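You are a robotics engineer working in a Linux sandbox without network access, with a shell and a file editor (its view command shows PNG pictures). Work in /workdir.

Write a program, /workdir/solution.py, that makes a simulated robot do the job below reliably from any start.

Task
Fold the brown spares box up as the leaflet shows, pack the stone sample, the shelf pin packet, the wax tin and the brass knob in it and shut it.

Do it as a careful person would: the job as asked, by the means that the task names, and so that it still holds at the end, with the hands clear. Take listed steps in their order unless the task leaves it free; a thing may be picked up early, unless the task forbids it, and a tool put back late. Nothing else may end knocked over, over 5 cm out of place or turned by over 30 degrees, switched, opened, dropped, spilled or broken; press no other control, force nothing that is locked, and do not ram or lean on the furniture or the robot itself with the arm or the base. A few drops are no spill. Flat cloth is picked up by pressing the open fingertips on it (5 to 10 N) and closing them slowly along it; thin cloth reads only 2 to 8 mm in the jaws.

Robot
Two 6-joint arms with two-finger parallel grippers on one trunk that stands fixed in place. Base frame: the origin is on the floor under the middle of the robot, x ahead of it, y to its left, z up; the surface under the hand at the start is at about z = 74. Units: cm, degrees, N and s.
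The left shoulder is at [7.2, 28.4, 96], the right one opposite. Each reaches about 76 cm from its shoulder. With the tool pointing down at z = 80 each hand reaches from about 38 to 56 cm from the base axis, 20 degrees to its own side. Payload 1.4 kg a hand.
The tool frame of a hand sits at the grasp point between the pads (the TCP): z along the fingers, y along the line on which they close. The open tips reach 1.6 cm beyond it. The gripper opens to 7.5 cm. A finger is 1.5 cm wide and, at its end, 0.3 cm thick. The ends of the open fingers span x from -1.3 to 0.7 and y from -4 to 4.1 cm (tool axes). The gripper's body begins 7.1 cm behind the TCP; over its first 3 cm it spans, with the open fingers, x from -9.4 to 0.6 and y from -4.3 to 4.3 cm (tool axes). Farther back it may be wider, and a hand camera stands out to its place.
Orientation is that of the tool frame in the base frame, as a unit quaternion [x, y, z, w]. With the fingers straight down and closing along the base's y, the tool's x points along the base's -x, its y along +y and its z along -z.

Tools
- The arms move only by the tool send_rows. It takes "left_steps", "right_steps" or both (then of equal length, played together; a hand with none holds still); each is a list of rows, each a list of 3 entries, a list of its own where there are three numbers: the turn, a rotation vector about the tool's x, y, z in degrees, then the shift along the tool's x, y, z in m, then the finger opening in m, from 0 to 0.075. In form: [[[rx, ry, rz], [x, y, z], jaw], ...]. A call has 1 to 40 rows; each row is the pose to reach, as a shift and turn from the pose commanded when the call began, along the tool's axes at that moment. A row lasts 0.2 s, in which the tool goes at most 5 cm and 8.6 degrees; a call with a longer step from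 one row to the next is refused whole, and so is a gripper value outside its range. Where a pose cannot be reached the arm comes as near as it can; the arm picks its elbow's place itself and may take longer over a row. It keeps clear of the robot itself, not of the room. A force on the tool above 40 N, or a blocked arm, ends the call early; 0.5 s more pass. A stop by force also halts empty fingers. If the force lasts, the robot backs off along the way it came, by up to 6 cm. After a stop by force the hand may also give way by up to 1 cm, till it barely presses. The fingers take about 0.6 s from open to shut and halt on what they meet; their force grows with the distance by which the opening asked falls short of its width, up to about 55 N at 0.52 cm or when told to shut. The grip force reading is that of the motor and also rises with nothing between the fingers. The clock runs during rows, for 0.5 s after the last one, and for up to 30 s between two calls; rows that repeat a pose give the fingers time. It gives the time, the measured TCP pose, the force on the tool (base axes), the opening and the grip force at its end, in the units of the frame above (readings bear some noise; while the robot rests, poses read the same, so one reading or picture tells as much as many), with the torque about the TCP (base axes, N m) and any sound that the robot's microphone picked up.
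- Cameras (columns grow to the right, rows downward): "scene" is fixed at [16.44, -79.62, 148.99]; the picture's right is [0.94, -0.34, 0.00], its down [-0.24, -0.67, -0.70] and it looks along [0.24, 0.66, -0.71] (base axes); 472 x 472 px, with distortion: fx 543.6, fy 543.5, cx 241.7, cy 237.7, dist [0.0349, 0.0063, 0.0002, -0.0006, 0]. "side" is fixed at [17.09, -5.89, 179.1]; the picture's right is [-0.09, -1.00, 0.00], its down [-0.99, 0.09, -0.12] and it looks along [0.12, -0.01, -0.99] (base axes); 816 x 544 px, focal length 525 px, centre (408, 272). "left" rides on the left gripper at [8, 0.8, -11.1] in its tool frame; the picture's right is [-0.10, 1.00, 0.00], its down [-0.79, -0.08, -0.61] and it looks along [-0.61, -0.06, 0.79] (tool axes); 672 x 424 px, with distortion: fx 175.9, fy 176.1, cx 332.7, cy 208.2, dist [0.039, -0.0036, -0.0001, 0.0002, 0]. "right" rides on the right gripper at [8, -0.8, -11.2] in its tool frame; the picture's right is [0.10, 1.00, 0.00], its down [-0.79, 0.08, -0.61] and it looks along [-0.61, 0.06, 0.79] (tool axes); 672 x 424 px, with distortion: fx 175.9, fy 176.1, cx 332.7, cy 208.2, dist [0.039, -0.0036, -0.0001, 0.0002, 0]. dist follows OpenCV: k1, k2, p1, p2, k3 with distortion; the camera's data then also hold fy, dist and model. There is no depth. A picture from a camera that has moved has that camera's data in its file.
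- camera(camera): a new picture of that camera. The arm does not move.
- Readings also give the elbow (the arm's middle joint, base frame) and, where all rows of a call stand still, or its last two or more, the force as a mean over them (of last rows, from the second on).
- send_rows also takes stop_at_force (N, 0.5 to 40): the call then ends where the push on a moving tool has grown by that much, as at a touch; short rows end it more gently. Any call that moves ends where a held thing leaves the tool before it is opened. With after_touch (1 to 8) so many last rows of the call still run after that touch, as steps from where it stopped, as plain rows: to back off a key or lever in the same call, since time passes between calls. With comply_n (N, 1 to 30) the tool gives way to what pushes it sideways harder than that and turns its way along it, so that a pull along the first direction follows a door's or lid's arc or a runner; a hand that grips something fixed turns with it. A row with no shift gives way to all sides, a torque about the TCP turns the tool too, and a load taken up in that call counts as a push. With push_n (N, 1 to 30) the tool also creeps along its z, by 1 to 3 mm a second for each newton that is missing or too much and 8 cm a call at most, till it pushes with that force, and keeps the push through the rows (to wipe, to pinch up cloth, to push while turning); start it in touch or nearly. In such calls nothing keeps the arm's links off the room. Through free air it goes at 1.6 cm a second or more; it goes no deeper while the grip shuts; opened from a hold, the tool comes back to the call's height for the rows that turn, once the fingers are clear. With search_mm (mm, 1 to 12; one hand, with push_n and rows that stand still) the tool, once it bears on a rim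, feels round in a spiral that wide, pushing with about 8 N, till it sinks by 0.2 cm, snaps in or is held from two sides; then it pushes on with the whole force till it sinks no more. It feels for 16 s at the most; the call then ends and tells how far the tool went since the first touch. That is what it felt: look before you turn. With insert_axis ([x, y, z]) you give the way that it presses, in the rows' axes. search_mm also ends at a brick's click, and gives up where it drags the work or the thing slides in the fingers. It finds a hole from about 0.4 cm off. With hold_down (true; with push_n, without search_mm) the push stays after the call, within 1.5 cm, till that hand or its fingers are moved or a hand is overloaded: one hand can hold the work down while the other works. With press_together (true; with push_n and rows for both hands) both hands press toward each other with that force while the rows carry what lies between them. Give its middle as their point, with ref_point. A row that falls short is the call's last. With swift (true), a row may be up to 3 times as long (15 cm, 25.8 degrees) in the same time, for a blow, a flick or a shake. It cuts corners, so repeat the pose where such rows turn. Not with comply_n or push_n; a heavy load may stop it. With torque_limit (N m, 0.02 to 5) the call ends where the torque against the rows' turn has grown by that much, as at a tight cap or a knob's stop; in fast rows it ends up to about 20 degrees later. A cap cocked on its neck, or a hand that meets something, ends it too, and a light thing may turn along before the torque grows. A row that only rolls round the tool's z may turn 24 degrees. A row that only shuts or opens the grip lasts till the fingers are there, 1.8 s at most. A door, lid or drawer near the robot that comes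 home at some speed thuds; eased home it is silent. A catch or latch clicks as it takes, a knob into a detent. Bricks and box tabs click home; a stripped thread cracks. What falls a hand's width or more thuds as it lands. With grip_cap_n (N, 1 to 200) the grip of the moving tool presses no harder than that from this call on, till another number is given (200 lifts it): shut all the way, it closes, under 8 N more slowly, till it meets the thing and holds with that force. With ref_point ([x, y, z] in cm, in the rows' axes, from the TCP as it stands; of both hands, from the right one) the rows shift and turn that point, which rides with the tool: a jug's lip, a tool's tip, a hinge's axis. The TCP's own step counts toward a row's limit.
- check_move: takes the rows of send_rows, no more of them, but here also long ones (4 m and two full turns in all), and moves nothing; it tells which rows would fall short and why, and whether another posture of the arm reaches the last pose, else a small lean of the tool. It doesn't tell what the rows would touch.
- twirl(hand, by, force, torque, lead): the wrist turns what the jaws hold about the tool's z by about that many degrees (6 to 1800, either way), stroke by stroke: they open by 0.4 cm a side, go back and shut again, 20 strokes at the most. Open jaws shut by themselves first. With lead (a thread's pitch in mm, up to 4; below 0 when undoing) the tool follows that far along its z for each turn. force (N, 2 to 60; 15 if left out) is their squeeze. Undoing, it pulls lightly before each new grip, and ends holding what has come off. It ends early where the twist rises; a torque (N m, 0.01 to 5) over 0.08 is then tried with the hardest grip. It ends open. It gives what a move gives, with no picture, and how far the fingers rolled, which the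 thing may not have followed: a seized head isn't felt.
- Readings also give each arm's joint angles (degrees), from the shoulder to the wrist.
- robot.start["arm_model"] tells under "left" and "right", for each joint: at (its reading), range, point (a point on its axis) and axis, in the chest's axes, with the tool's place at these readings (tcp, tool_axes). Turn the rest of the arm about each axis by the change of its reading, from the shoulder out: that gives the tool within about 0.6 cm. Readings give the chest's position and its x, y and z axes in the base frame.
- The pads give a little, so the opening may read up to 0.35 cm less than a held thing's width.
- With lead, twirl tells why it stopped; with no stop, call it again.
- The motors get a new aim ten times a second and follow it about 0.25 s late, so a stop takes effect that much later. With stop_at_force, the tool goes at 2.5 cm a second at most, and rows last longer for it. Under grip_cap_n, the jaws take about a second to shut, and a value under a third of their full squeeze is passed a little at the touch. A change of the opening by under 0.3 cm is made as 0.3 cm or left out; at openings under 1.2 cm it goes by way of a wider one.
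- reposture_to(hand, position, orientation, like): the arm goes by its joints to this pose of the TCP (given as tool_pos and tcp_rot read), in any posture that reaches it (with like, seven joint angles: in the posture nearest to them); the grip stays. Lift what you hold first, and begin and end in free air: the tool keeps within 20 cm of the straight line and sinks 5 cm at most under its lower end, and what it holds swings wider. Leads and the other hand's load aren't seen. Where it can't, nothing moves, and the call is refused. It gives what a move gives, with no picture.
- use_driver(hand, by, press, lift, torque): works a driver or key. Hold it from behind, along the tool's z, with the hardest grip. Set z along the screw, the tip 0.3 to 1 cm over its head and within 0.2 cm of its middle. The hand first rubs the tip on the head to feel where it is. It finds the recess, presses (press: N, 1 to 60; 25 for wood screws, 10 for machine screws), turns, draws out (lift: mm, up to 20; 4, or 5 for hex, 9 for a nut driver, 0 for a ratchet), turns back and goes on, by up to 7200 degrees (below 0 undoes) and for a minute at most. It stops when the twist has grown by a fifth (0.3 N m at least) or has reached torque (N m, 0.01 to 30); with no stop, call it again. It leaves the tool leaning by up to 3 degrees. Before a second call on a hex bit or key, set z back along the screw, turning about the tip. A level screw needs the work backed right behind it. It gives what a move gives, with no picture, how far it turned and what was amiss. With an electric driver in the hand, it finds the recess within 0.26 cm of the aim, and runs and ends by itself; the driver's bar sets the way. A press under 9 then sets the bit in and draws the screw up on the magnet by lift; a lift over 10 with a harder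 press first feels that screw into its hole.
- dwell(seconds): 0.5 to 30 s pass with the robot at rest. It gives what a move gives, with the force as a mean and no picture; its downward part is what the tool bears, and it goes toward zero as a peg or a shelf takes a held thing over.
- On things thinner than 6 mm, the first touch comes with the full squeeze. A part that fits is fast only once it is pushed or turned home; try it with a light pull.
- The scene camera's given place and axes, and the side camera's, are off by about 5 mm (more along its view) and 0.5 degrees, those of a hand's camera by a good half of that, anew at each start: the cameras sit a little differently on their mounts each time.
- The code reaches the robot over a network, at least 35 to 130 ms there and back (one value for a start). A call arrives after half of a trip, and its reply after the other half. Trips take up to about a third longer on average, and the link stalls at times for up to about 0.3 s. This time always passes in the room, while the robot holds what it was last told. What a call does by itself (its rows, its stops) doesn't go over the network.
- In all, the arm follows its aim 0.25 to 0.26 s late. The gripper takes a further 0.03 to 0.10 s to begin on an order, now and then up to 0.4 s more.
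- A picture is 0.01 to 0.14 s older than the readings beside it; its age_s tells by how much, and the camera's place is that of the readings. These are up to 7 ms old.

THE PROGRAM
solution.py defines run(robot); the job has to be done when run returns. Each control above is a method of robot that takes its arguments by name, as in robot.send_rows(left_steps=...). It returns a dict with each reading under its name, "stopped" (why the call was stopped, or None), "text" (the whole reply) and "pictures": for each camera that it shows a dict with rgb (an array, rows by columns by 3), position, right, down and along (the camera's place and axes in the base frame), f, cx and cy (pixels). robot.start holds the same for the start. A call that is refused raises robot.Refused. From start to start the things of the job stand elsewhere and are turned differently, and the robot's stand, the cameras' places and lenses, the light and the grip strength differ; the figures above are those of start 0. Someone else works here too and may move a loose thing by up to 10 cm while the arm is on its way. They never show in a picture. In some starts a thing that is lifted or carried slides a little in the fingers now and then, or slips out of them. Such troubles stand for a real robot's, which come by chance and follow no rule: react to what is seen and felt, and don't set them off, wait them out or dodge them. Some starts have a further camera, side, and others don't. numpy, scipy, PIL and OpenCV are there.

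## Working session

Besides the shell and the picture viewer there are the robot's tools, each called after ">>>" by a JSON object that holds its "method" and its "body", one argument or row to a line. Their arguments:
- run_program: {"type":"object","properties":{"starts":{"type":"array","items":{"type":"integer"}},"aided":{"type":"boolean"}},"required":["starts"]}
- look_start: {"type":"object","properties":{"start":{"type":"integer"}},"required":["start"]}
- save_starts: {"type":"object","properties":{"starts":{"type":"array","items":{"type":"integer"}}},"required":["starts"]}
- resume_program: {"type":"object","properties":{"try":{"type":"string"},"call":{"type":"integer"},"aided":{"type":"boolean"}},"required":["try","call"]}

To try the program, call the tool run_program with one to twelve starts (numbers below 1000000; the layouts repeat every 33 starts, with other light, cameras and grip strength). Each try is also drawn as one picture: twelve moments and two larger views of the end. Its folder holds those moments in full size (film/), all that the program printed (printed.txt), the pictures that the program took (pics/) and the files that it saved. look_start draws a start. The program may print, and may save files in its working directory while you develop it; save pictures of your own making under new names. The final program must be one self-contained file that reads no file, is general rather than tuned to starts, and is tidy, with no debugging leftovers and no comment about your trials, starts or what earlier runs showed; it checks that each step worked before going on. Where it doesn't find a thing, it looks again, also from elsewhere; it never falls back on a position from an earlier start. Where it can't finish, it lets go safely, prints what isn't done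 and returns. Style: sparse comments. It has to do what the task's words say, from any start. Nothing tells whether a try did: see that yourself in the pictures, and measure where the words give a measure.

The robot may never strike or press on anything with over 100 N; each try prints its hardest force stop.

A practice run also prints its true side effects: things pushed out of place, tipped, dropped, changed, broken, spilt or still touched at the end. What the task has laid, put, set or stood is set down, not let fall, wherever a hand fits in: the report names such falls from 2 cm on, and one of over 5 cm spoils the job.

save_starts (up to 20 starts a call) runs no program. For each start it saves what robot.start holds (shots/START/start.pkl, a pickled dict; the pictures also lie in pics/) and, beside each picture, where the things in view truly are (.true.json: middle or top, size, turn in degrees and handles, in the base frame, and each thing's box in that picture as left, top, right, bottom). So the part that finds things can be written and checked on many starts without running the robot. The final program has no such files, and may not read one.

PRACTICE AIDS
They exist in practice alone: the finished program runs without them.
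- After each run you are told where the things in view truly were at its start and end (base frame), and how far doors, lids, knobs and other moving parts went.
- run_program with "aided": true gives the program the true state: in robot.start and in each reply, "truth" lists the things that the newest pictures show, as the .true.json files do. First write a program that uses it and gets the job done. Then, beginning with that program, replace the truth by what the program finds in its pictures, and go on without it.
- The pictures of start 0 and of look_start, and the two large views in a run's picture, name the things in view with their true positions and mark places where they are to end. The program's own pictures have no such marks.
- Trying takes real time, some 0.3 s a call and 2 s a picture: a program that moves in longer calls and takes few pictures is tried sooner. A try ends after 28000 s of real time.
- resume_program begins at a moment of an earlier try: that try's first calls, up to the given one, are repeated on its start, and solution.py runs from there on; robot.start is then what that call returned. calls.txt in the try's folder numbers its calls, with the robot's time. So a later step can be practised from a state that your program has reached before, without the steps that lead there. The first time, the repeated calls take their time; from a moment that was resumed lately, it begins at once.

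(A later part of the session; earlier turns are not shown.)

View /workdir/v/s0_scene.png

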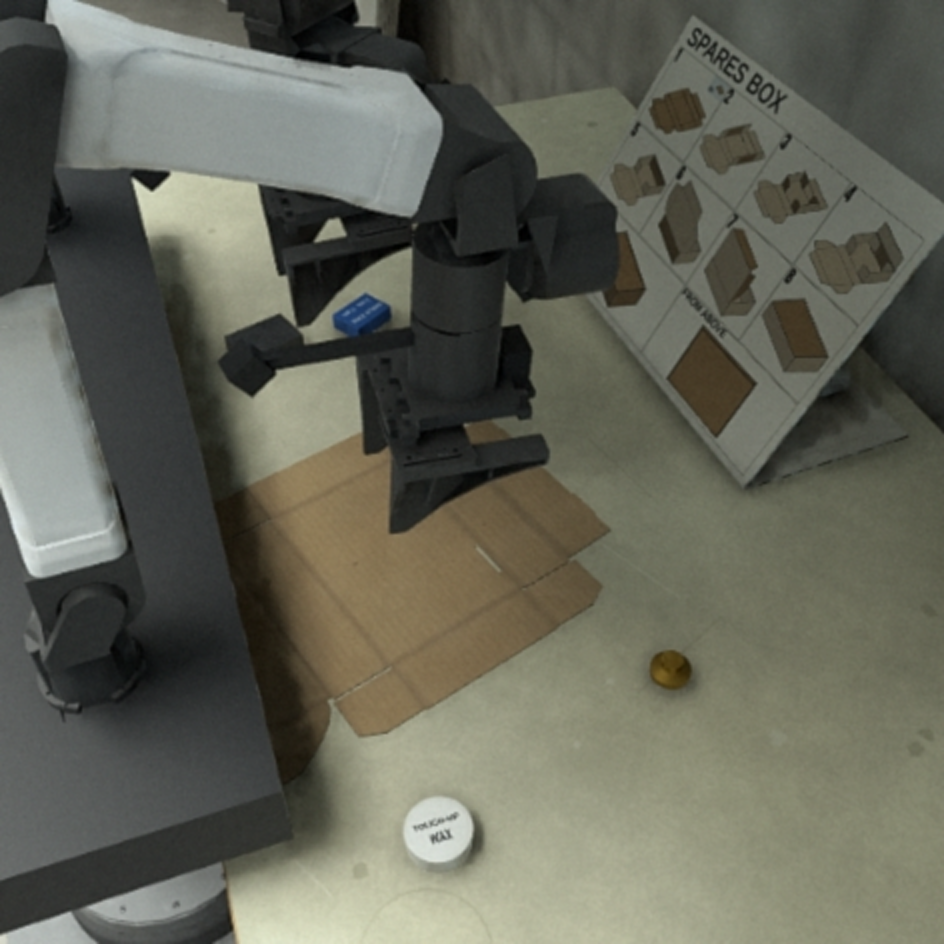

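View /workdir/v/s0_right.png

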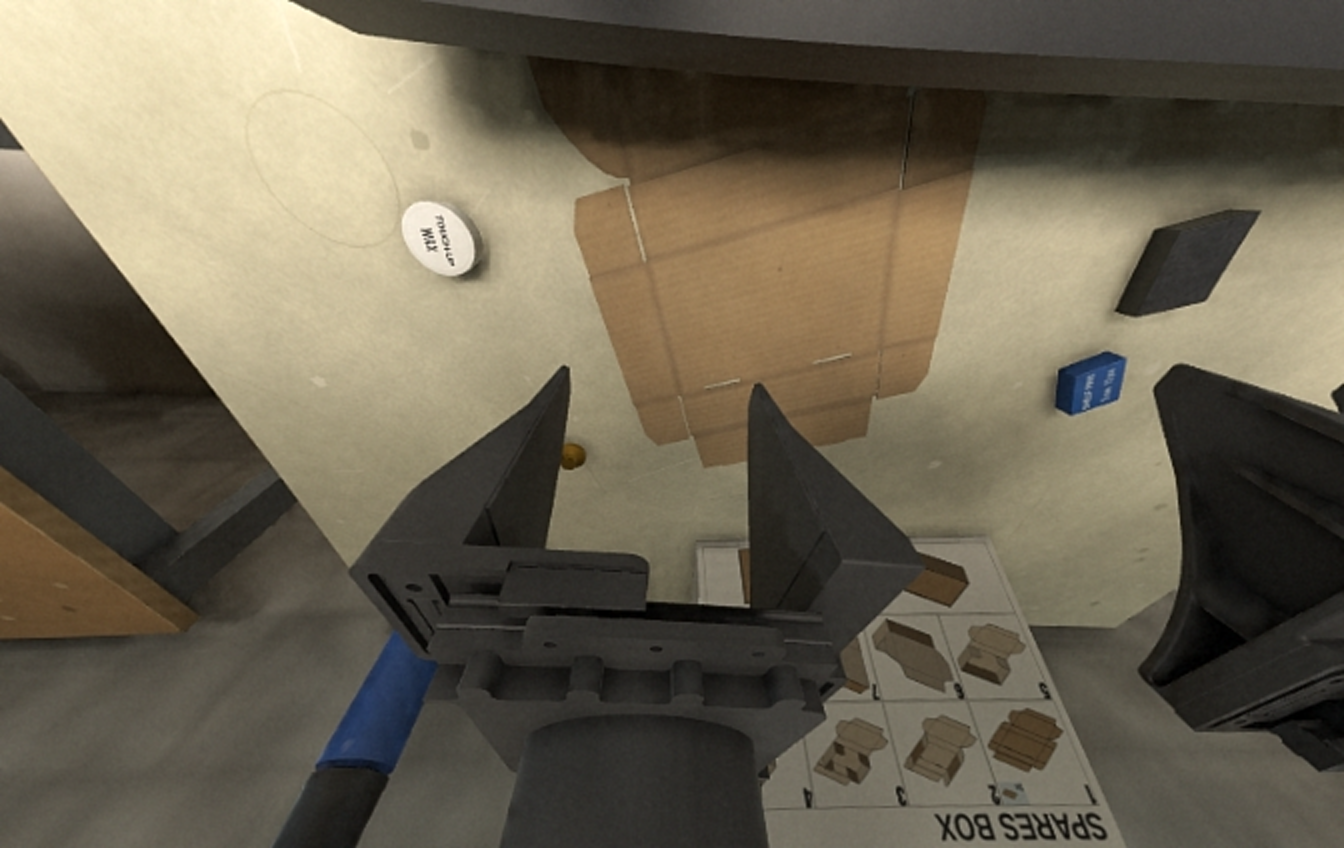

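View /workdir/v/s0_side.png

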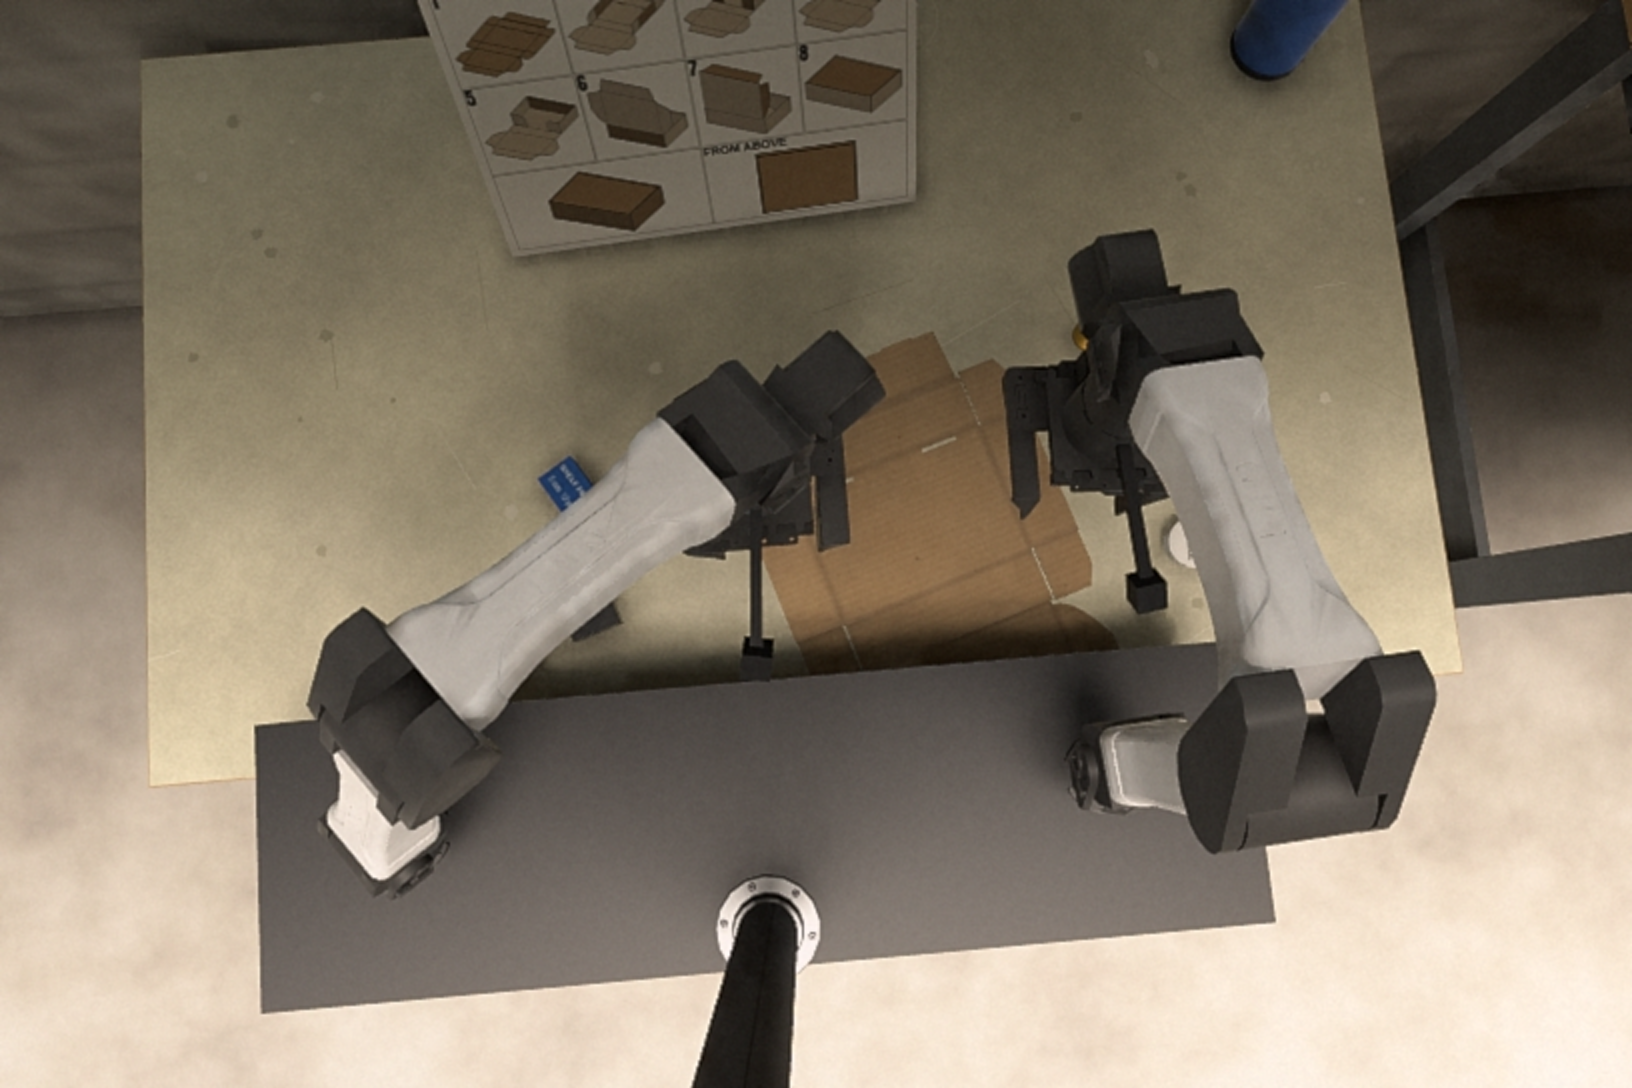

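```bash
cd /workdir; cat > show_true.py <<'E'
import json,glob,sys
import numpy as np
for s in range(33):
    th={}
    cams=[]
    for f in sorted(glob.glob(f'shots/{s}/pics/*.true.json')):
        cams.append(f.split('_')[-1].split('.')[0])
        for t in json.load(open(f))['things']: th[t['name']]=t
    b=th['brown spares box']
    fw=th.get('brown spares box front wall')
    d=None
    if fw: d=np.degrees(np.arctan2(fw['centre'][1]-b['centre'][1],fw['centre'][0]-b['centre'][0])).round()
    print(s,len(cams),'box',b['centre'],b['size'],b['yaw'],'front dir',d, len(th), [ (n.split()[0],t['centre'][:2]) for n,t in th.items() if not n.startswith('brown')])
E
python3 show_true.py; python3 -c "
import pickle,cv2,numpy as np
for cam in ['scene','side']:
  ims=[]
  for s in range(33):
    d=pickle.load(open(f'shots/{s}/start.pkl','rb'))
    p=d['pictures'].get(cam)
    if cam=='scene': print(s,{c:(q['rgb'].shape[:2],round(q['f']),np.round(q['position']).tolist()) for c,q in d['pictures'].items()})
    if p is None: im=np.zeros((300,400,3),np.uint8)
    else: im=cv2.resize(p['rgb'][:,:,::-1],(400,300),interpolation=cv2.INTER_AREA)
    im=np.ascontiguousarray(im);cv2.putText(im,str(s),(5,25),0,0.9,(0,255,255),2)
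    ims.append(im)
  while len(ims)%20: ims.append(np.zeros_like(ims[0]))
  for k in range(2):
    cv2.imwrite(f'v/all_{cam}{k}.png',np.vstack([np.hstack(ims[k*20+i*5:k*20+i*5+5]) for i in range(4)]))
"
```

```text
0 4 box [30.5, -16.8, 74.1] [20.2, 13.9, 0.2] 107.0 front dir 17.0 16 [('stone', [25.6, 16.1]), ('shelf', [36.7, 17.0]), ('wax', [26.1, -44.2]), ('brass', [48.4, -36.7])]
1 4 box [45.0, -5.5, 74.1] [20.2, 13.9, 0.2] -120.0 front dir 150.0 16 [('stone', [37.7, 17.5]), ('shelf', [60.1, 21.4]), ('wax', [29.5, -21.4]), ('brass', [57.2, -24.1])]
2 4 box [33.7, -2.0, 74.1] [20.2, 13.9, 0.2] -67.0 front dir -157.0 16 [('stone', [24.9, 32.1]), ('shelf', [33.9, 22.7]), ('wax', [45.9, -25.1]), ('brass', [25.8, -20.3])]
3 4 box [38.6, 6.3, 74.1] [20.2, 13.9, 0.2] -104.0 front dir 166.0 16 [('stone', [30.1, 42.1]), ('shelf', [40.6, 33.7]), ('wax', [29.2, -24.7]), ('brass', [40.8, -20.0])]
4 4 box [33.0, 7.3, 74.1] [20.2, 13.9, 0.2] -67.0 front dir -157.0 16 [('stone', [30.3, 27.3]), ('shelf', [44.7, 37.8]), ('wax', [35.5, -35.4]), ('brass', [48.1, -23.5])]
5 4 box [37.8, 10.6, 74.1] [20.2, 13.9, 0.2] -90.0 front dir 179.0 16 [('stone', [64.6, 30.1]), ('shelf', [37.6, 34.4]), ('wax', [63.8, -10.4]), ('brass', [40.5, -21.9])]
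6 4 box [38.3, -0.8, 74.1] [20.2, 13.9, 0.2] -67.0 front dir -157.0 16 [('stone', [47.9, 38.8]), ('shelf', [35.5, 32.7]), ('wax', [30.5, -34.5]), ('brass', [46.1, -21.8])]
7 4 box [40.8, -5.8, 74.1] [20.2, 13.9, 0.2] -84.0 front dir -175.0 16 [('stone', [32.2, 16.1]), ('shelf', [49.6, 25.9]), ('wax', [62.7, -25.0]), ('brass', [48.2, -25.6])]
8 4 box [33.3, 3.6, 74.1] [20.2, 13.9, 0.2] -115.0 front dir 155.0 16 [('stone', [47.3, 35.6]), ('shelf', [57.5, 18.6]), ('wax', [49.4, -14.5]), ('brass', [31.3, -22.6])]
9 4 box [35.0, 4.2, 74.1] [20.2, 13.9, 0.2] -84.0 front dir -174.0 16 [('stone', [36.4, 33.0]), ('shelf', [57.3, 35.0]), ('wax', [51.2, -17.8]), ('brass', [47.9, -29.1])]
10 4 box [33.6, 3.0, 74.1] [20.2, 13.9, 0.2] -101.0 front dir 169.0 16 [('stone', [27.0, 35.0]), ('shelf', [49.8, 18.5]), ('wax', [35.2, -23.2]), ('brass', [23.8, -21.8])]
11 4 box [42.8, -4.7, 74.1] [20.2, 13.9, 0.2] -81.0 front dir None 7 [('stone', [50.8, 18.4]), ('shelf', [63.8, 26.4]), ('wax', [48.3, -38.4]), ('brass', [52.1, -28.8])]
12 4 box [40.7, 5.8, 74.1] [20.2, 13.9, 0.2] -77.0 front dir -167.0 16 [('stone', [33.4, 39.8]), ('shelf', [56.6, 31.2]), ('wax', [40.9, -30.2]), ('brass', [43.1, -22.9])]
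13 4 box [48.9, 12.2, 74.1] [20.2, 13.9, 0.2] 123.0 front dir 33.0 16 [('stone', [36.1, 39.1]), ('shelf', [32.1, 29.9]), ('wax', [28.6, -16.8]), ('brass', [40.2, -18.2])]
14 4 box [35.2, 11.1, 74.1] [20.2, 13.9, 0.2] -63.0 front dir -153.0 16 [('stone', [24.8, 40.4]), ('shelf', [53.8, 44.4]), ('wax', [58.0, -11.0]), ('brass', [37.5, -17.7])]
15 4 box [43.2, -3.8, 74.1] [20.2, 13.9, 0.2] -91.0 front dir 179.0 16 [('stone', [36.2, 24.4]), ('shelf', [46.8, 19.2]), ('wax', [27.2, -23.5]), ('brass', [40.2, -27.6])]
16 4 box [39.3, 1.8, 74.1] [20.2, 13.9, 0.2] -114.0 front dir 155.0 16 [('stone', [51.4, 39.6]), ('shelf', [51.2, 20.2]), ('wax', [32.2, -22.2]), ('brass', [46.1, -30.0])]
17 4 box [45.7, -11.5, 74.1] [20.2, 13.9, 0.2] -92.0 front dir 178.0 16 [('stone', [33.4, 16.9]), ('shelf', [54.4, 22.6]), ('wax', [37.8, -40.6]), ('brass', [33.1, -32.0])]
18 4 box [35.2, 3.1, 74.1] [20.2, 13.9, 0.2] -67.0 front dir -157.0 16 [('stone', [22.5, 33.6]), ('shelf', [27.9, 25.1]), ('wax', [53.5, -25.4]), ('brass', [22.6, -29.8])]
19 4 box [37.6, -1.3, 74.1] [20.2, 13.9, 0.2] -105.0 front dir 165.0 16 [('stone', [29.5, 30.1]), ('shelf', [42.8, 22.3]), ('wax', [43.4, -35.6]), ('brass', [28.2, -22.6])]
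20 4 box [39.8, 2.2, 74.1] [20.2, 13.9, 0.2] -87.0 front dir -176.0 16 [('stone', [51.5, 29.1]), ('shelf', [28.4, 32.3]), ('wax', [52.0, -23.3]), ('brass', [44.9, -22.9])]
21 4 box [43.7, -1.7, 74.1] [20.2, 13.9, 0.2] -96.0 front dir 174.0 15 [('stone', [38.4, 34.4]), ('shelf', [50.7, 29.9]), ('wax', [43.8, -29.2]), ('brass', [61.2, -30.2])]
22 4 box [39.9, 1.9, 74.1] [20.2, 13.9, 0.2] -102.0 front dir 167.0 16 [('stone', [51.2, 38.0]), ('shelf', [54.6, 23.3]), ('wax', [57.7, -26.0]), ('brass', [39.5, -15.6])]
23 4 box [39.1, 3.3, 74.1] [20.2, 13.9, 0.2] -87.0 front dir -178.0 16 [('stone', [30.2, 27.3]), ('shelf', [42.7, 30.9]), ('wax', [51.6, -18.9]), ('brass', [42.5, -22.5])]
24 4 box [30.8, 6.3, 74.1] [20.2, 13.9, 0.2] -73.0 front dir -163.0 16 [('stone', [45.1, 35.0]), ('shelf', [25.0, 40.8]), ('wax', [31.4, -22.9]), ('brass', [30.6, -11.6])]
25 4 box [37.0, -5.9, 74.1] [20.2, 13.9, 0.2] -78.0 front dir -168.0 16 [('stone', [59.9, 15.8]), ('shelf', [34.7, 21.1]), ('wax', [34.1, -32.0]), ('brass', [50.6, -23.6])]
26 4 box [41.5, -5.5, 74.1] [20.2, 13.9, 0.2] -79.0 front dir -169.0 16 [('stone', [40.3, 16.8]), ('shelf', [56.4, 29.8]), ('wax', [63.5, -22.2]), ('brass', [38.3, -34.8])]
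27 4 box [44.7, 9.8, 74.1] [20.2, 13.9, 0.2] -81.0 front dir -172.0 16 [('stone', [55.1, 30.5]), ('shelf', [69.1, 31.5]), ('wax', [54.6, -15.6]), ('brass', [39.7, -14.7])]
28 4 box [44.4, -4.4, 74.1] [20.2, 13.9, 0.2] -87.0 front dir -177.0 16 [('stone', [46.1, 28.7]), ('shelf', [36.2, 18.9]), ('wax', [44.2, -34.4]), ('brass', [48.4, -24.6])]
29 4 box [37.9, -1.8, 74.1] [20.2, 13.9, 0.2] -103.0 front dir 167.0 16 [('stone', [42.1, 23.4]), ('shelf', [43.5, 35.2]), ('wax', [30.9, -21.4]), ('brass', [27.4, -30.3])]
30 4 box [35.2, 0.9, 74.1] [20.2, 13.9, 0.2] -66.0 front dir -156.0 16 [('stone', [51.5, 29.0]), ('shelf', [28.4, 23.3]), ('wax', [33.8, -35.1]), ('brass', [32.2, -27.8])]
31 4 box [43.1, -7.4, 74.1] [20.2, 13.9, 0.2] -114.0 front dir 156.0 16 [('stone', [30.7, 15.9]), ('shelf', [46.4, 23.5]), ('wax', [44.2, -39.1]), ('brass', [37.6, -28.8])]
32 4 box [43.8, 9.0, 74.1] [20.2, 13.9, 0.2] -61.0 front dir -151.0 16 [('stone', [35.0, 44.3]), ('shelf', [47.1, 32.9]), ('wax', [58.1, -9.6]), ('brass', [41.2, -30.0])]
0 {'scene': ((472, 472), 544, [16.0, -80.0, 149.0]), 'right': ((424, 672), 176, [20.0, -29.0, 106.0]), 'left': ((424, 672), 176, [19.0, -2.0, 106.0]), 'side': ((544, 816), 525, [17.0, -6.0, 179.0])}
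1 {'scene': ((472, 472), 445, [30.0, -72.0, 146.0]), 'right': ((424, 672), 176, [21.0, -17.0, 110.0]), 'left': ((424, 672), 176, [23.0, 13.0, 106.0]), 'side': ((544, 816), 747, [12.0, -7.0, 212.0])}
2 {'scene': ((472, 472), 531, [26.0, 66.0, 154.0]), 'right': ((424, 672), 176, [23.0, -12.0, 111.0]), 'left': ((424, 672), 176, [17.0, 11.0, 112.0]), 'side': ((544, 816), 533, [49.0, -6.0, 178.0])}
3 {'scene': ((472, 472), 425, [81.0, -42.0, 152.0]), 'right': ((424, 672), 176, [24.0, -11.0, 106.0]), 'left': ((424, 672), 176, [27.0, 29.0, 106.0]), 'side': ((544, 816), 580, [27.0, 4.0, 178.0])}
4 {'scene': ((472, 472), 518, [26.0, 76.0, 138.0]), 'right': ((424, 672), 176, [23.0, -13.0, 111.0]), 'left': ((424, 672), 176, [23.0, 14.0, 106.0]), 'side': ((544, 816), 747, [17.0, -8.0, 214.0])}
5 {'scene': ((472, 472), 610, [4.0, 66.0, 141.0]), 'right': ((424, 672), 176, [24.0, -10.0, 106.0]), 'left': ((424, 672), 176, [25.0, 28.0, 106.0]), 'side': ((544, 816), 654, [33.0, 10.0, 178.0])}
6 {'scene': ((472, 472), 488, [81.0, -40.0, 157.0]), 'right': ((424, 672), 176, [23.0, -14.0, 111.0]), 'left': ((424, 672), 176, [22.0, 16.0, 113.0]), 'side': ((544, 816), 664, [28.0, -13.0, 178.0])}
7 {'scene': ((472, 472), 470, [27.0, 67.0, 133.0]), 'right': ((424, 672), 176, [17.0, -48.0, 110.0]), 'left': ((424, 672), 176, [24.0, 12.0, 106.0]), 'side': ((544, 816), 660, [33.0, -36.0, 176.0])}
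8 {'scene': ((472, 472), 470, [8.0, 70.0, 148.0]), 'right': ((424, 672), 176, [23.0, -13.0, 106.0]), 'left': ((424, 672), 176, [22.0, 15.0, 113.0]), 'side': ((544, 816), 708, [22.0, -19.0, 175.0])}
9 {'scene': ((472, 472), 504, [26.0, -54.0, 166.0]), 'right': ((424, 672), 176, [20.0, -45.0, 111.0]), 'left': ((424, 672), 176, [26.0, 20.0, 108.0]), 'side': ((544, 816), 747, [-5.0, -14.0, 209.0])}
10 {'scene': ((472, 472), 417, [8.0, 74.0, 146.0]), 'right': ((424, 672), 176, [24.0, -9.0, 106.0]), 'left': ((424, 672), 176, [23.0, 14.0, 109.0]), 'side': ((544, 816), 642, [24.0, 14.0, 182.0])}
11 {'scene': ((472, 472), 506, [32.0, 64.0, 165.0]), 'right': ((424, 672), 176, [22.0, -56.0, 106.0]), 'left': ((424, 672), 176, [27.0, 50.0, 106.0]), 'side': ((544, 816), 618, [30.0, -24.0, 189.0])}
12 {'scene': ((472, 472), 506, [31.0, -68.0, 147.0]), 'right': ((424, 672), 176, [18.0, -9.0, 111.0]), 'left': ((424, 672), 176, [28.0, 18.0, 106.0]), 'side': ((544, 816), 625, [62.0, -6.0, 181.0])}
13 {'scene': ((472, 472), 637, [16.0, -80.0, 168.0]), 'right': ((424, 672), 176, [19.0, -5.0, 106.0]), 'left': ((424, 672), 176, [24.0, 24.0, 106.0]), 'side': ((544, 816), 604, [30.0, -13.0, 175.0])}
14 {'scene': ((472, 472), 469, [16.0, 73.0, 152.0]), 'right': ((424, 672), 176, [19.0, -6.0, 106.0]), 'left': ((424, 672), 176, [20.0, 29.0, 113.0]), 'side': ((544, 816), 464, [48.0, 20.0, 179.0])}
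15 {'scene': ((472, 472), 637, [4.0, 97.0, 151.0]), 'right': ((424, 672), 176, [30.0, -21.0, 106.0]), 'left': ((424, 672), 176, [24.0, 11.0, 106.0]), 'side': ((544, 816), 642, [33.0, -7.0, 176.0])}
16 {'scene': ((472, 472), 527, [26.0, 69.0, 150.0]), 'right': ((424, 672), 176, [24.0, -10.0, 106.0]), 'left': ((424, 672), 176, [27.0, 19.0, 106.0]), 'side': ((544, 816), 747, [8.0, -2.0, 208.0])}
17 {'scene': ((472, 472), 548, [18.0, 51.0, 151.0]), 'right': ((424, 672), 176, [23.0, -25.0, 109.0]), 'left': ((424, 672), 176, [19.0, 8.0, 109.0]), 'side': ((544, 816), 617, [24.0, -30.0, 175.0])}
18 {'scene': ((472, 472), 362, [30.0, 80.0, 145.0]), 'right': ((424, 672), 176, [23.0, -14.0, 110.0]), 'left': ((424, 672), 176, [30.0, 20.0, 106.0]), 'side': ((544, 816), 397, [13.0, -10.0, 183.0])}
19 {'scene': ((472, 472), 436, [22.0, -82.0, 135.0]), 'right': ((424, 672), 176, [27.0, -20.0, 106.0]), 'left': ((424, 672), 176, [22.0, 15.0, 111.0]), 'side': ((544, 816), 747, [0.0, -1.0, 175.0])}
20 {'scene': ((472, 472), 637, [-12.0, 135.0, 179.0]), 'right': ((424, 672), 176, [25.0, -8.0, 106.0]), 'left': ((424, 672), 176, [27.0, 18.0, 106.0]), 'side': ((544, 816), 665, [29.0, -7.0, 180.0])}
21 {'scene': ((472, 472), 473, [23.0, 70.0, 150.0]), 'right': ((424, 672), 176, [25.0, -53.0, 106.0]), 'left': ((424, 672), 176, [17.0, 11.0, 112.0]), 'side': ((544, 816), 716, [19.0, -31.0, 184.0])}
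22 {'scene': ((472, 472), 432, [23.0, -59.0, 164.0]), 'right': ((424, 672), 176, [27.0, -51.0, 106.0]), 'left': ((424, 672), 176, [22.0, 14.0, 111.0]), 'side': ((544, 816), 647, [76.0, -18.0, 178.0])}
23 {'scene': ((472, 472), 493, [28.0, 65.0, 151.0]), 'right': ((424, 672), 176, [20.0, -45.0, 110.0]), 'left': ((424, 672), 176, [28.0, 17.0, 106.0]), 'side': ((544, 816), 562, [30.0, -6.0, 184.0])}
24 {'scene': ((472, 472), 637, [27.0, -100.0, 155.0]), 'right': ((424, 672), 176, [19.0, -5.0, 106.0]), 'left': ((424, 672), 176, [25.0, 32.0, 106.0]), 'side': ((544, 816), 560, [6.0, -5.0, 178.0])}
25 {'scene': ((472, 472), 535, [15.0, 55.0, 146.0]), 'right': ((424, 672), 176, [25.0, -23.0, 110.0]), 'left': ((424, 672), 176, [19.0, 7.0, 111.0]), 'side': ((544, 816), 654, [21.0, -35.0, 170.0])}
26 {'scene': ((472, 472), 528, [59.0, 68.0, 158.0]), 'right': ((424, 672), 176, [26.0, -22.0, 110.0]), 'left': ((424, 672), 176, [19.0, 45.0, 111.0]), 'side': ((544, 816), 556, [29.0, 9.0, 184.0])}
27 {'scene': ((472, 472), 472, [14.0, 63.0, 147.0]), 'right': ((424, 672), 176, [24.0, -11.0, 106.0]), 'left': ((424, 672), 176, [25.0, 23.0, 110.0]), 'side': ((544, 816), 454, [25.0, -6.0, 173.0])}
28 {'scene': ((472, 472), 446, [27.0, -60.0, 151.0]), 'right': ((424, 672), 176, [23.0, -14.0, 106.0]), 'left': ((424, 672), 176, [19.0, 7.0, 109.0]), 'side': ((544, 816), 569, [68.0, -2.0, 172.0])}
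29 {'scene': ((472, 472), 424, [7.0, 77.0, 140.0]), 'right': ((424, 672), 176, [28.0, -17.0, 106.0]), 'left': ((424, 672), 176, [22.0, 16.0, 112.0]), 'side': ((544, 816), 710, [1.0, -1.0, 178.0])}
30 {'scene': ((472, 472), 611, [4.0, 89.0, 167.0]), 'right': ((424, 672), 176, [23.0, -13.0, 106.0]), 'left': ((424, 672), 176, [18.0, 10.0, 111.0]), 'side': ((544, 816), 522, [24.0, -29.0, 176.0])}
31 {'scene': ((472, 472), 367, [65.0, 51.0, 152.0]), 'right': ((424, 672), 176, [26.0, -21.0, 109.0]), 'left': ((424, 672), 176, [18.0, 8.0, 110.0]), 'side': ((544, 816), 653, [18.0, -26.0, 175.0])}
32 {'scene': ((472, 472), 637, [7.0, 90.0, 185.0]), 'right': ((424, 672), 176, [24.0, -10.0, 106.0]), 'left': ((424, 672), 176, [28.0, 27.0, 106.0]), 'side': ((544, 816), 696, [8.0, -25.0, 212.0])}
```

View /workdir/v/all_scene0.png

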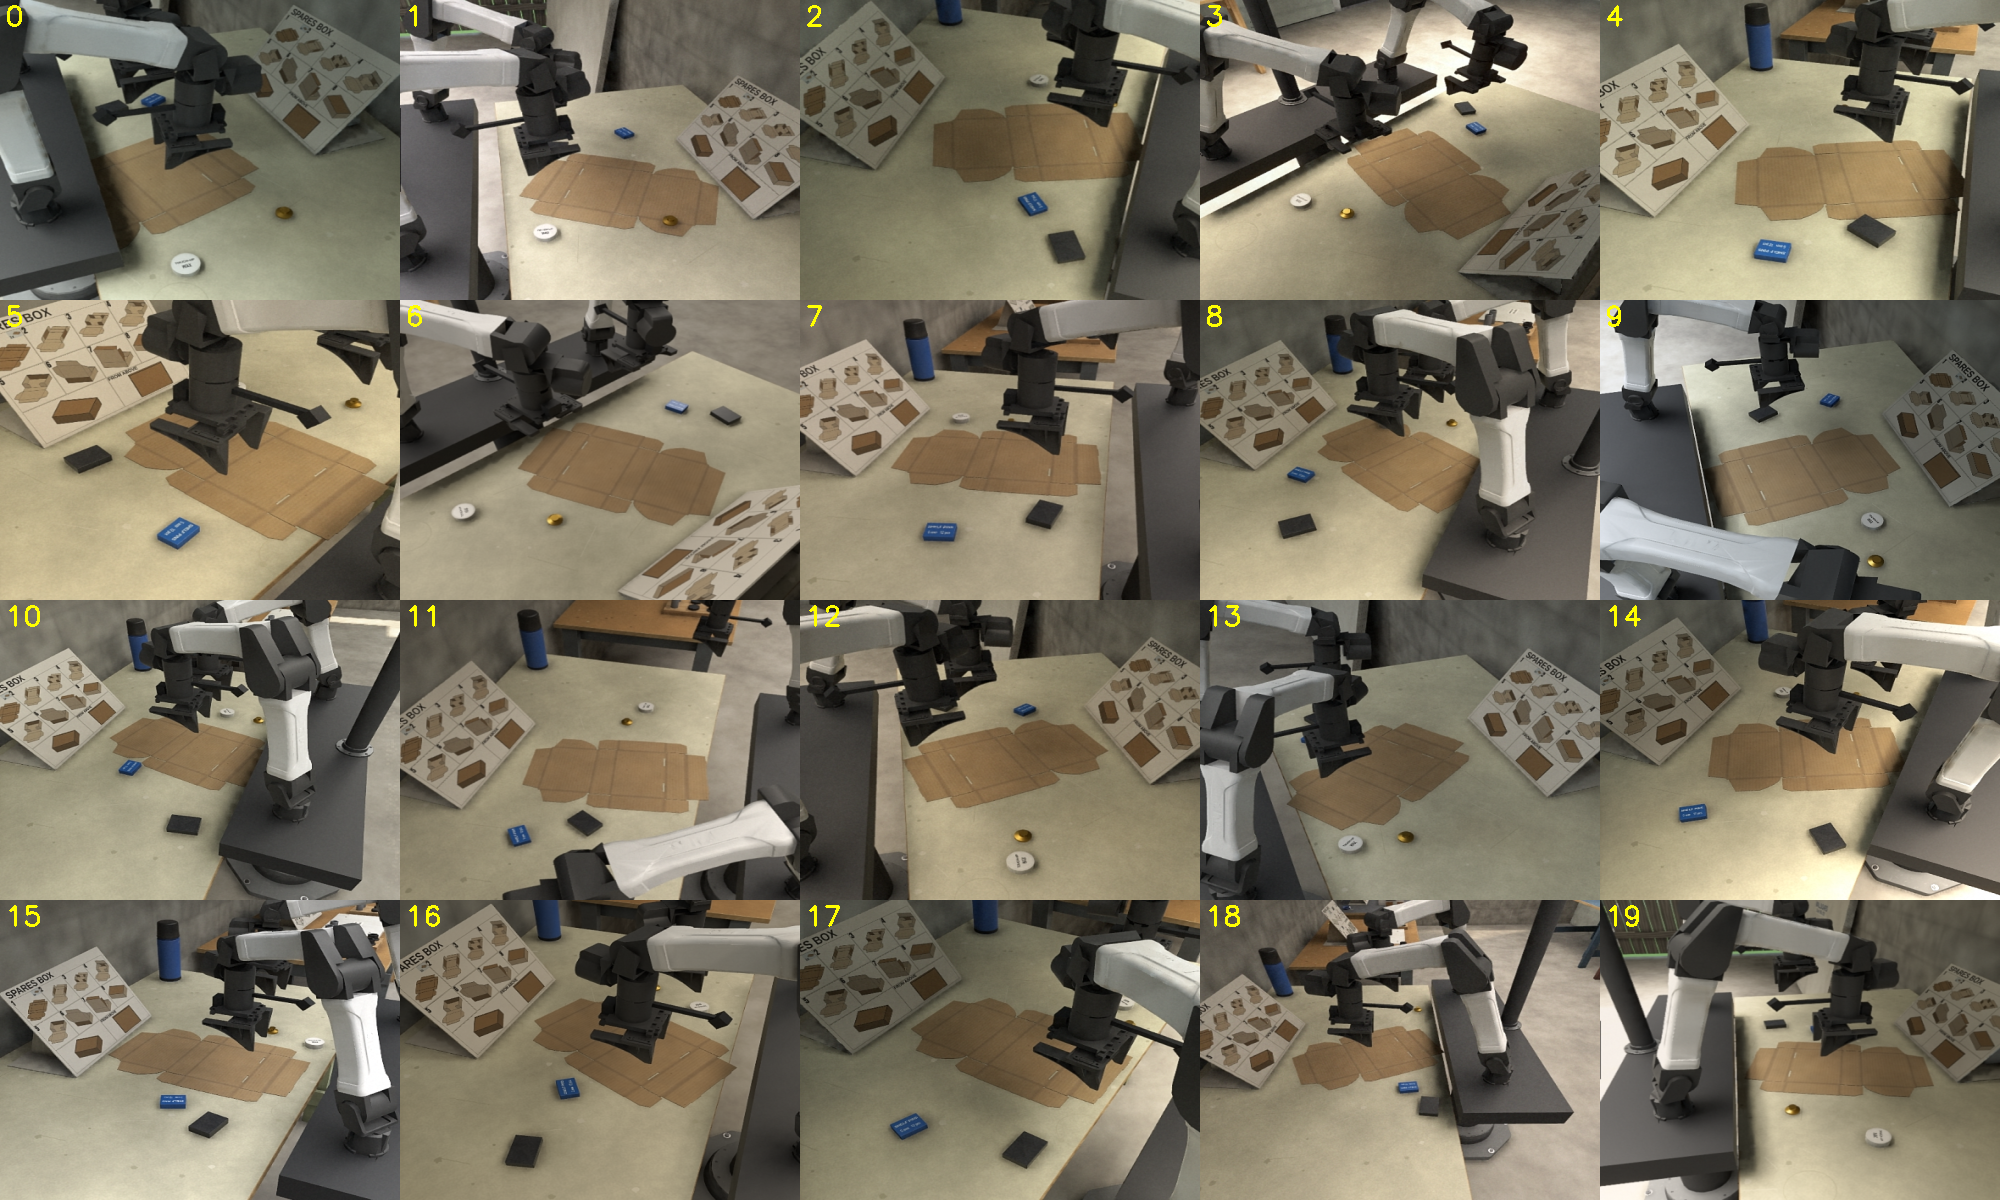

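View /workdir/v/all_side0.png

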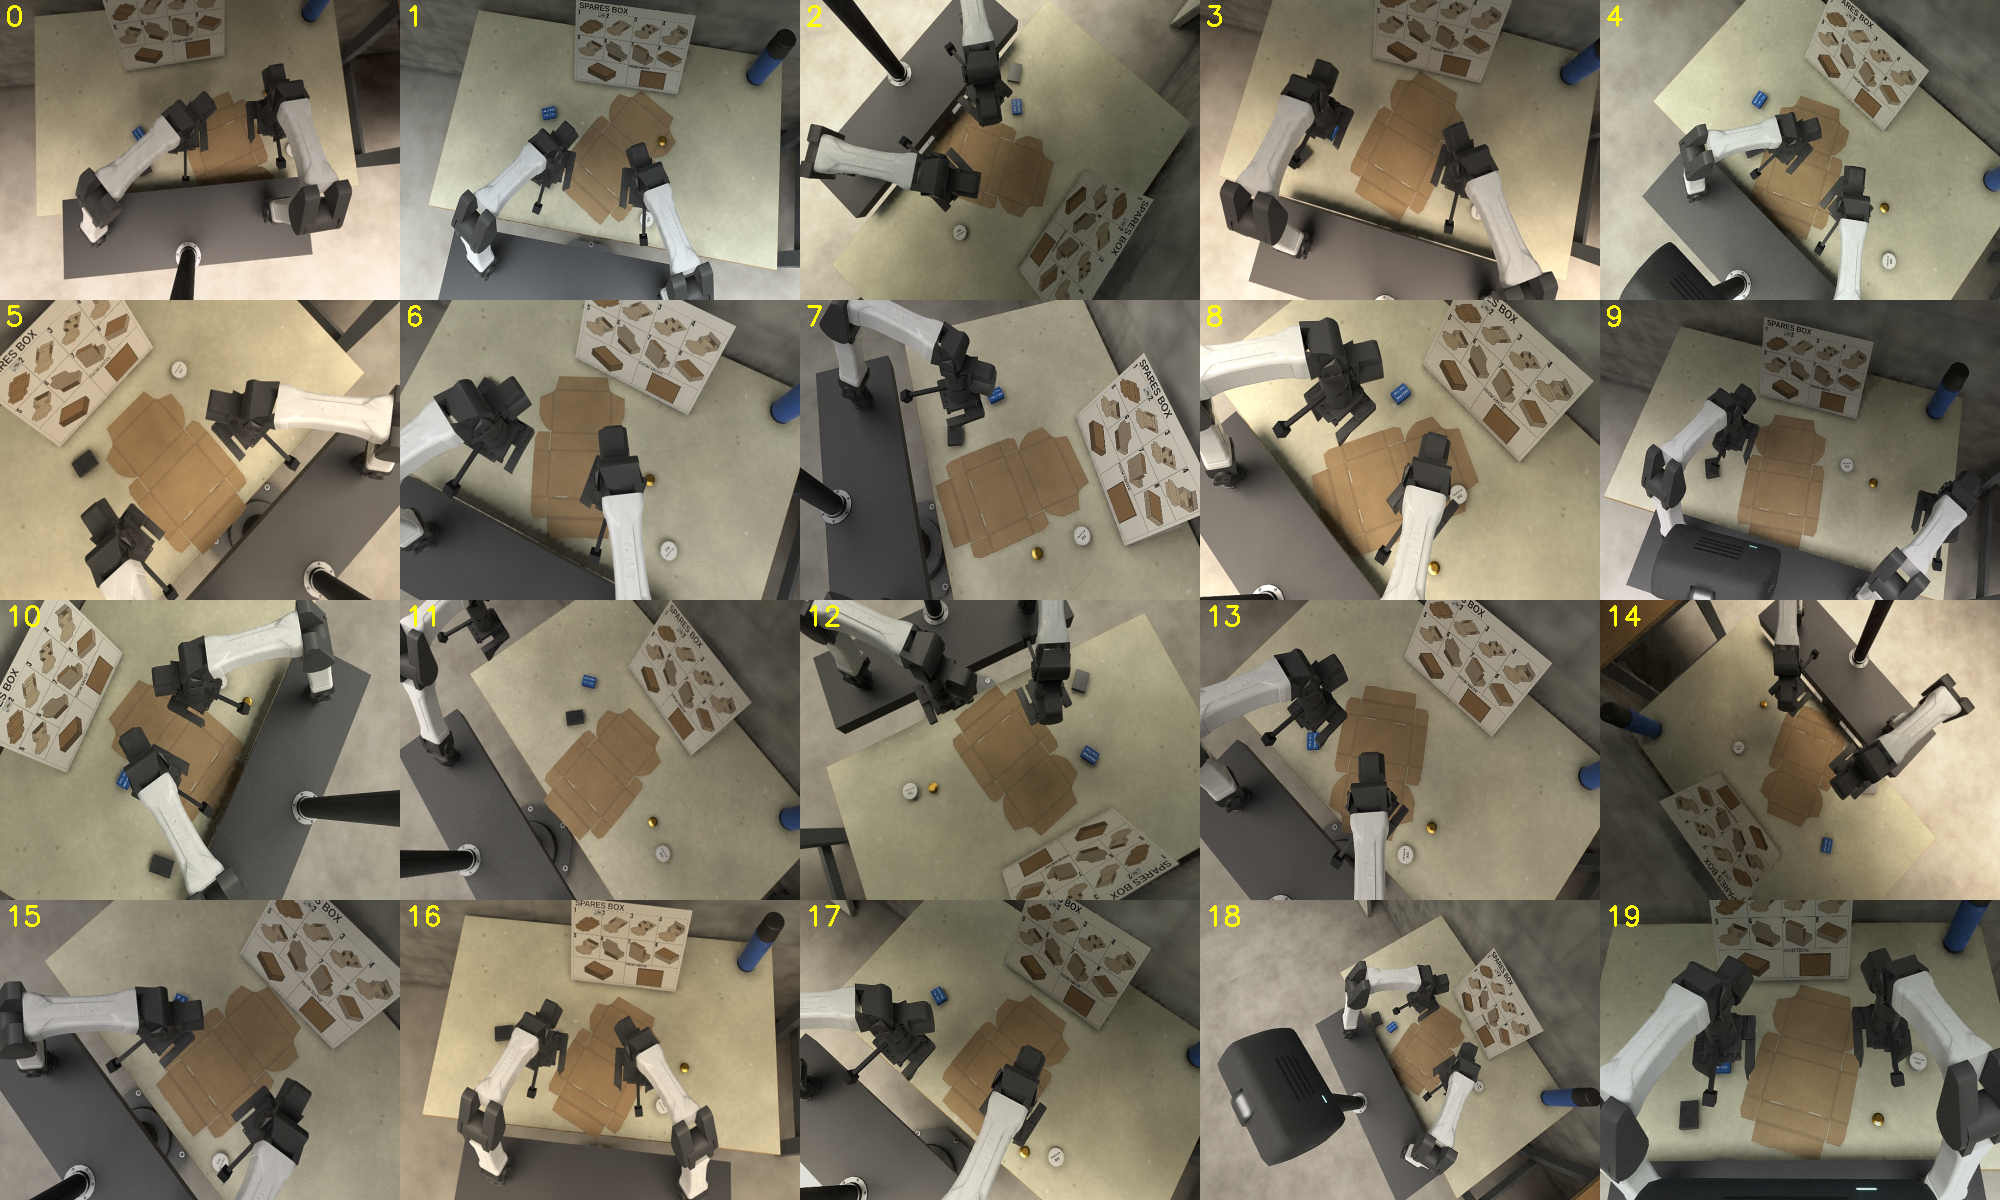

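```bash
cd /workdir; python3 -c "
import pickle,cv2,numpy as np
d=pickle.load(open('shots/5/start.pkl','rb'))
p=d['pictures']['side']['rgb'][:,:,::-1]
cv2.imwrite('v/a.png',cv2.resize(p,None,fx=2,fy=2,interpolation=cv2.INTER_CUBIC))
d=pickle.load(open('shots/11/start.pkl','rb'))
p=d['pictures']['side']['rgb'][:,:,::-1]
cv2.imwrite('v/b.png',cv2.resize(p[50:500,250:750],None,fx=3,fy=3,interpolation=cv2.INTER_CUBIC))
"
python3 - <<'E'
import json,glob
th={}
for f in glob.glob('/workdir/shots/5/pics/*.true.json'):
    for t in json.load(open(f))['things']: th[t['name']]=t
for t in th.values(): t.pop('box',None);print(t)
E
```

```text
{'name': 'brown spares box', 'centre': [37.8, 10.6, 74.1], 'size': [20.2, 13.9, 0.2], 'yaw': -90.0, 'tilt': 0, 'foot_top_z': [74.0, 74.2]}
{'name': 'stone sample', 'centre': [64.6, 30.1, 74.9], 'size': [5.0, 7.0, 1.8], 'yaw': -8.0, 'tilt': 0, 'foot_top_z': [74.0, 75.8]}
{'name': 'brown spares box inside', 'top': [37.9, 10.6, 74.2], 'size': [17.6, 10.6], 'yaw': -90.0}
{'name': 'shelf pin packet', 'centre': [37.6, 34.4, 74.9], 'size': [5.4, 4.0, 1.8], 'yaw': 95.0, 'tilt': 0, 'foot_top_z': [74.0, 75.8]}
{'name': 'wax tin', 'centre': [63.8, -10.4, 74.9], 'size': [5.0, 5.0, 1.9], 'yaw': -78.0, 'tilt': 0, 'foot_top_z': [74.0, 75.9]}
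{'name': 'brass knob', 'centre': [40.5, -21.9, 75.0], 'size': [3.4, 3.4, 2.0], 'yaw': 108.0, 'tilt': 0, 'foot_top_z': [74.0, 76.0]}
{'name': 'brown spares box left front ear', 'centre': [28.2, 23.4, 74.1], 'handles': [[25.9, 22.3, 74.1]], 'moves': 'turns', 'axis': [0.01, 1.0, 0.0], 'pivot': [31.1, 23.4, 74.1], 'now': -0.0, 'shut_open': [90.0, 0.0]}
{'name': 'brown spares box left side', 'centre': [37.9, 23.3, 74.1], 'moves': 'turns', 'axis': [1.0, -0.01, 0.0], 'pivot': [37.8, 20.7, 74.1], 'now': 0.0, 'shut_open': [90.0, 0.0]}
{'name': 'brown spares box right front ear', 'centre': [28.0, -2.0, 74.1], 'handles': [[25.8, -1.6, 74.1]], 'moves': 'turns', 'axis': [0.01, 1.0, 0.0], 'pivot': [31.0, -2.1, 74.1], 'now': -0.0, 'shut_open': [90.0, 0.0]}
{'name': 'brown spares box right side', 'centre': [37.7, -2.1, 74.1], 'moves': 'turns', 'axis': [-1.0, 0.01, 0.0], 'pivot': [37.7, 0.5, 74.1], 'now': 0.0, 'shut_open': [90.0, 0.0]}
{'name': 'brown spares box left back ear', 'centre': [47.4, 23.2, 74.1], 'handles': [[49.5, 22.1, 74.1]], 'moves': 'turns', 'axis': [-0.01, -1.0, 0.0], 'pivot': [44.6, 23.3, 74.1], 'now': 0.0, 'shut_open': [90.0, 0.0]}
{'name': 'brown spares box right back ear', 'centre': [47.2, -2.1, 74.1], 'handles': [[49.3, -1.7, 74.1]], 'moves': 'turns', 'axis': [-0.01, -1.0, 0.0], 'pivot': [44.4, -2.2, 74.1], 'now': 0.0, 'shut_open': [90.0, 0.0]}
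{'name': 'brown spares box front wall', 'centre': [28.2, 10.7, 74.1], 'moves': 'turns', 'axis': [0.01, 1.0, 0.0], 'pivot': [30.8, 10.7, 74.1], 'now': -0.0, 'shut_open': [90.0, 0.0]}
{'name': 'brown spares box wall top', 'centre': [25.4, 10.7, 74.1], 'moves': 'turns', 'axis': [0.01, 1.0, 0.0], 'pivot': [25.6, 10.7, 74.1], 'now': -0.0, 'shut_open': [90.0, 0.0]}
{'name': 'brown spares box inner wall', 'centre': [22.6, 10.7, 74.1], 'handles': [[20.8, 10.7, 74.1]], 'moves': 'turns', 'axis': [0.01, 1.0, 0.0], 'pivot': [25.1, 10.7, 74.1], 'now': -0.0, 'shut_open': [90.0, 0.0]}
{'name': 'brown spares box back wall', 'centre': [47.3, 10.5, 74.1], 'moves': 'turns', 'axis': [-0.01, -1.0, 0.0], 'pivot': [44.7, 10.6, 74.1], 'now': -0.0, 'shut_open': [90.0, 0.0]}
```

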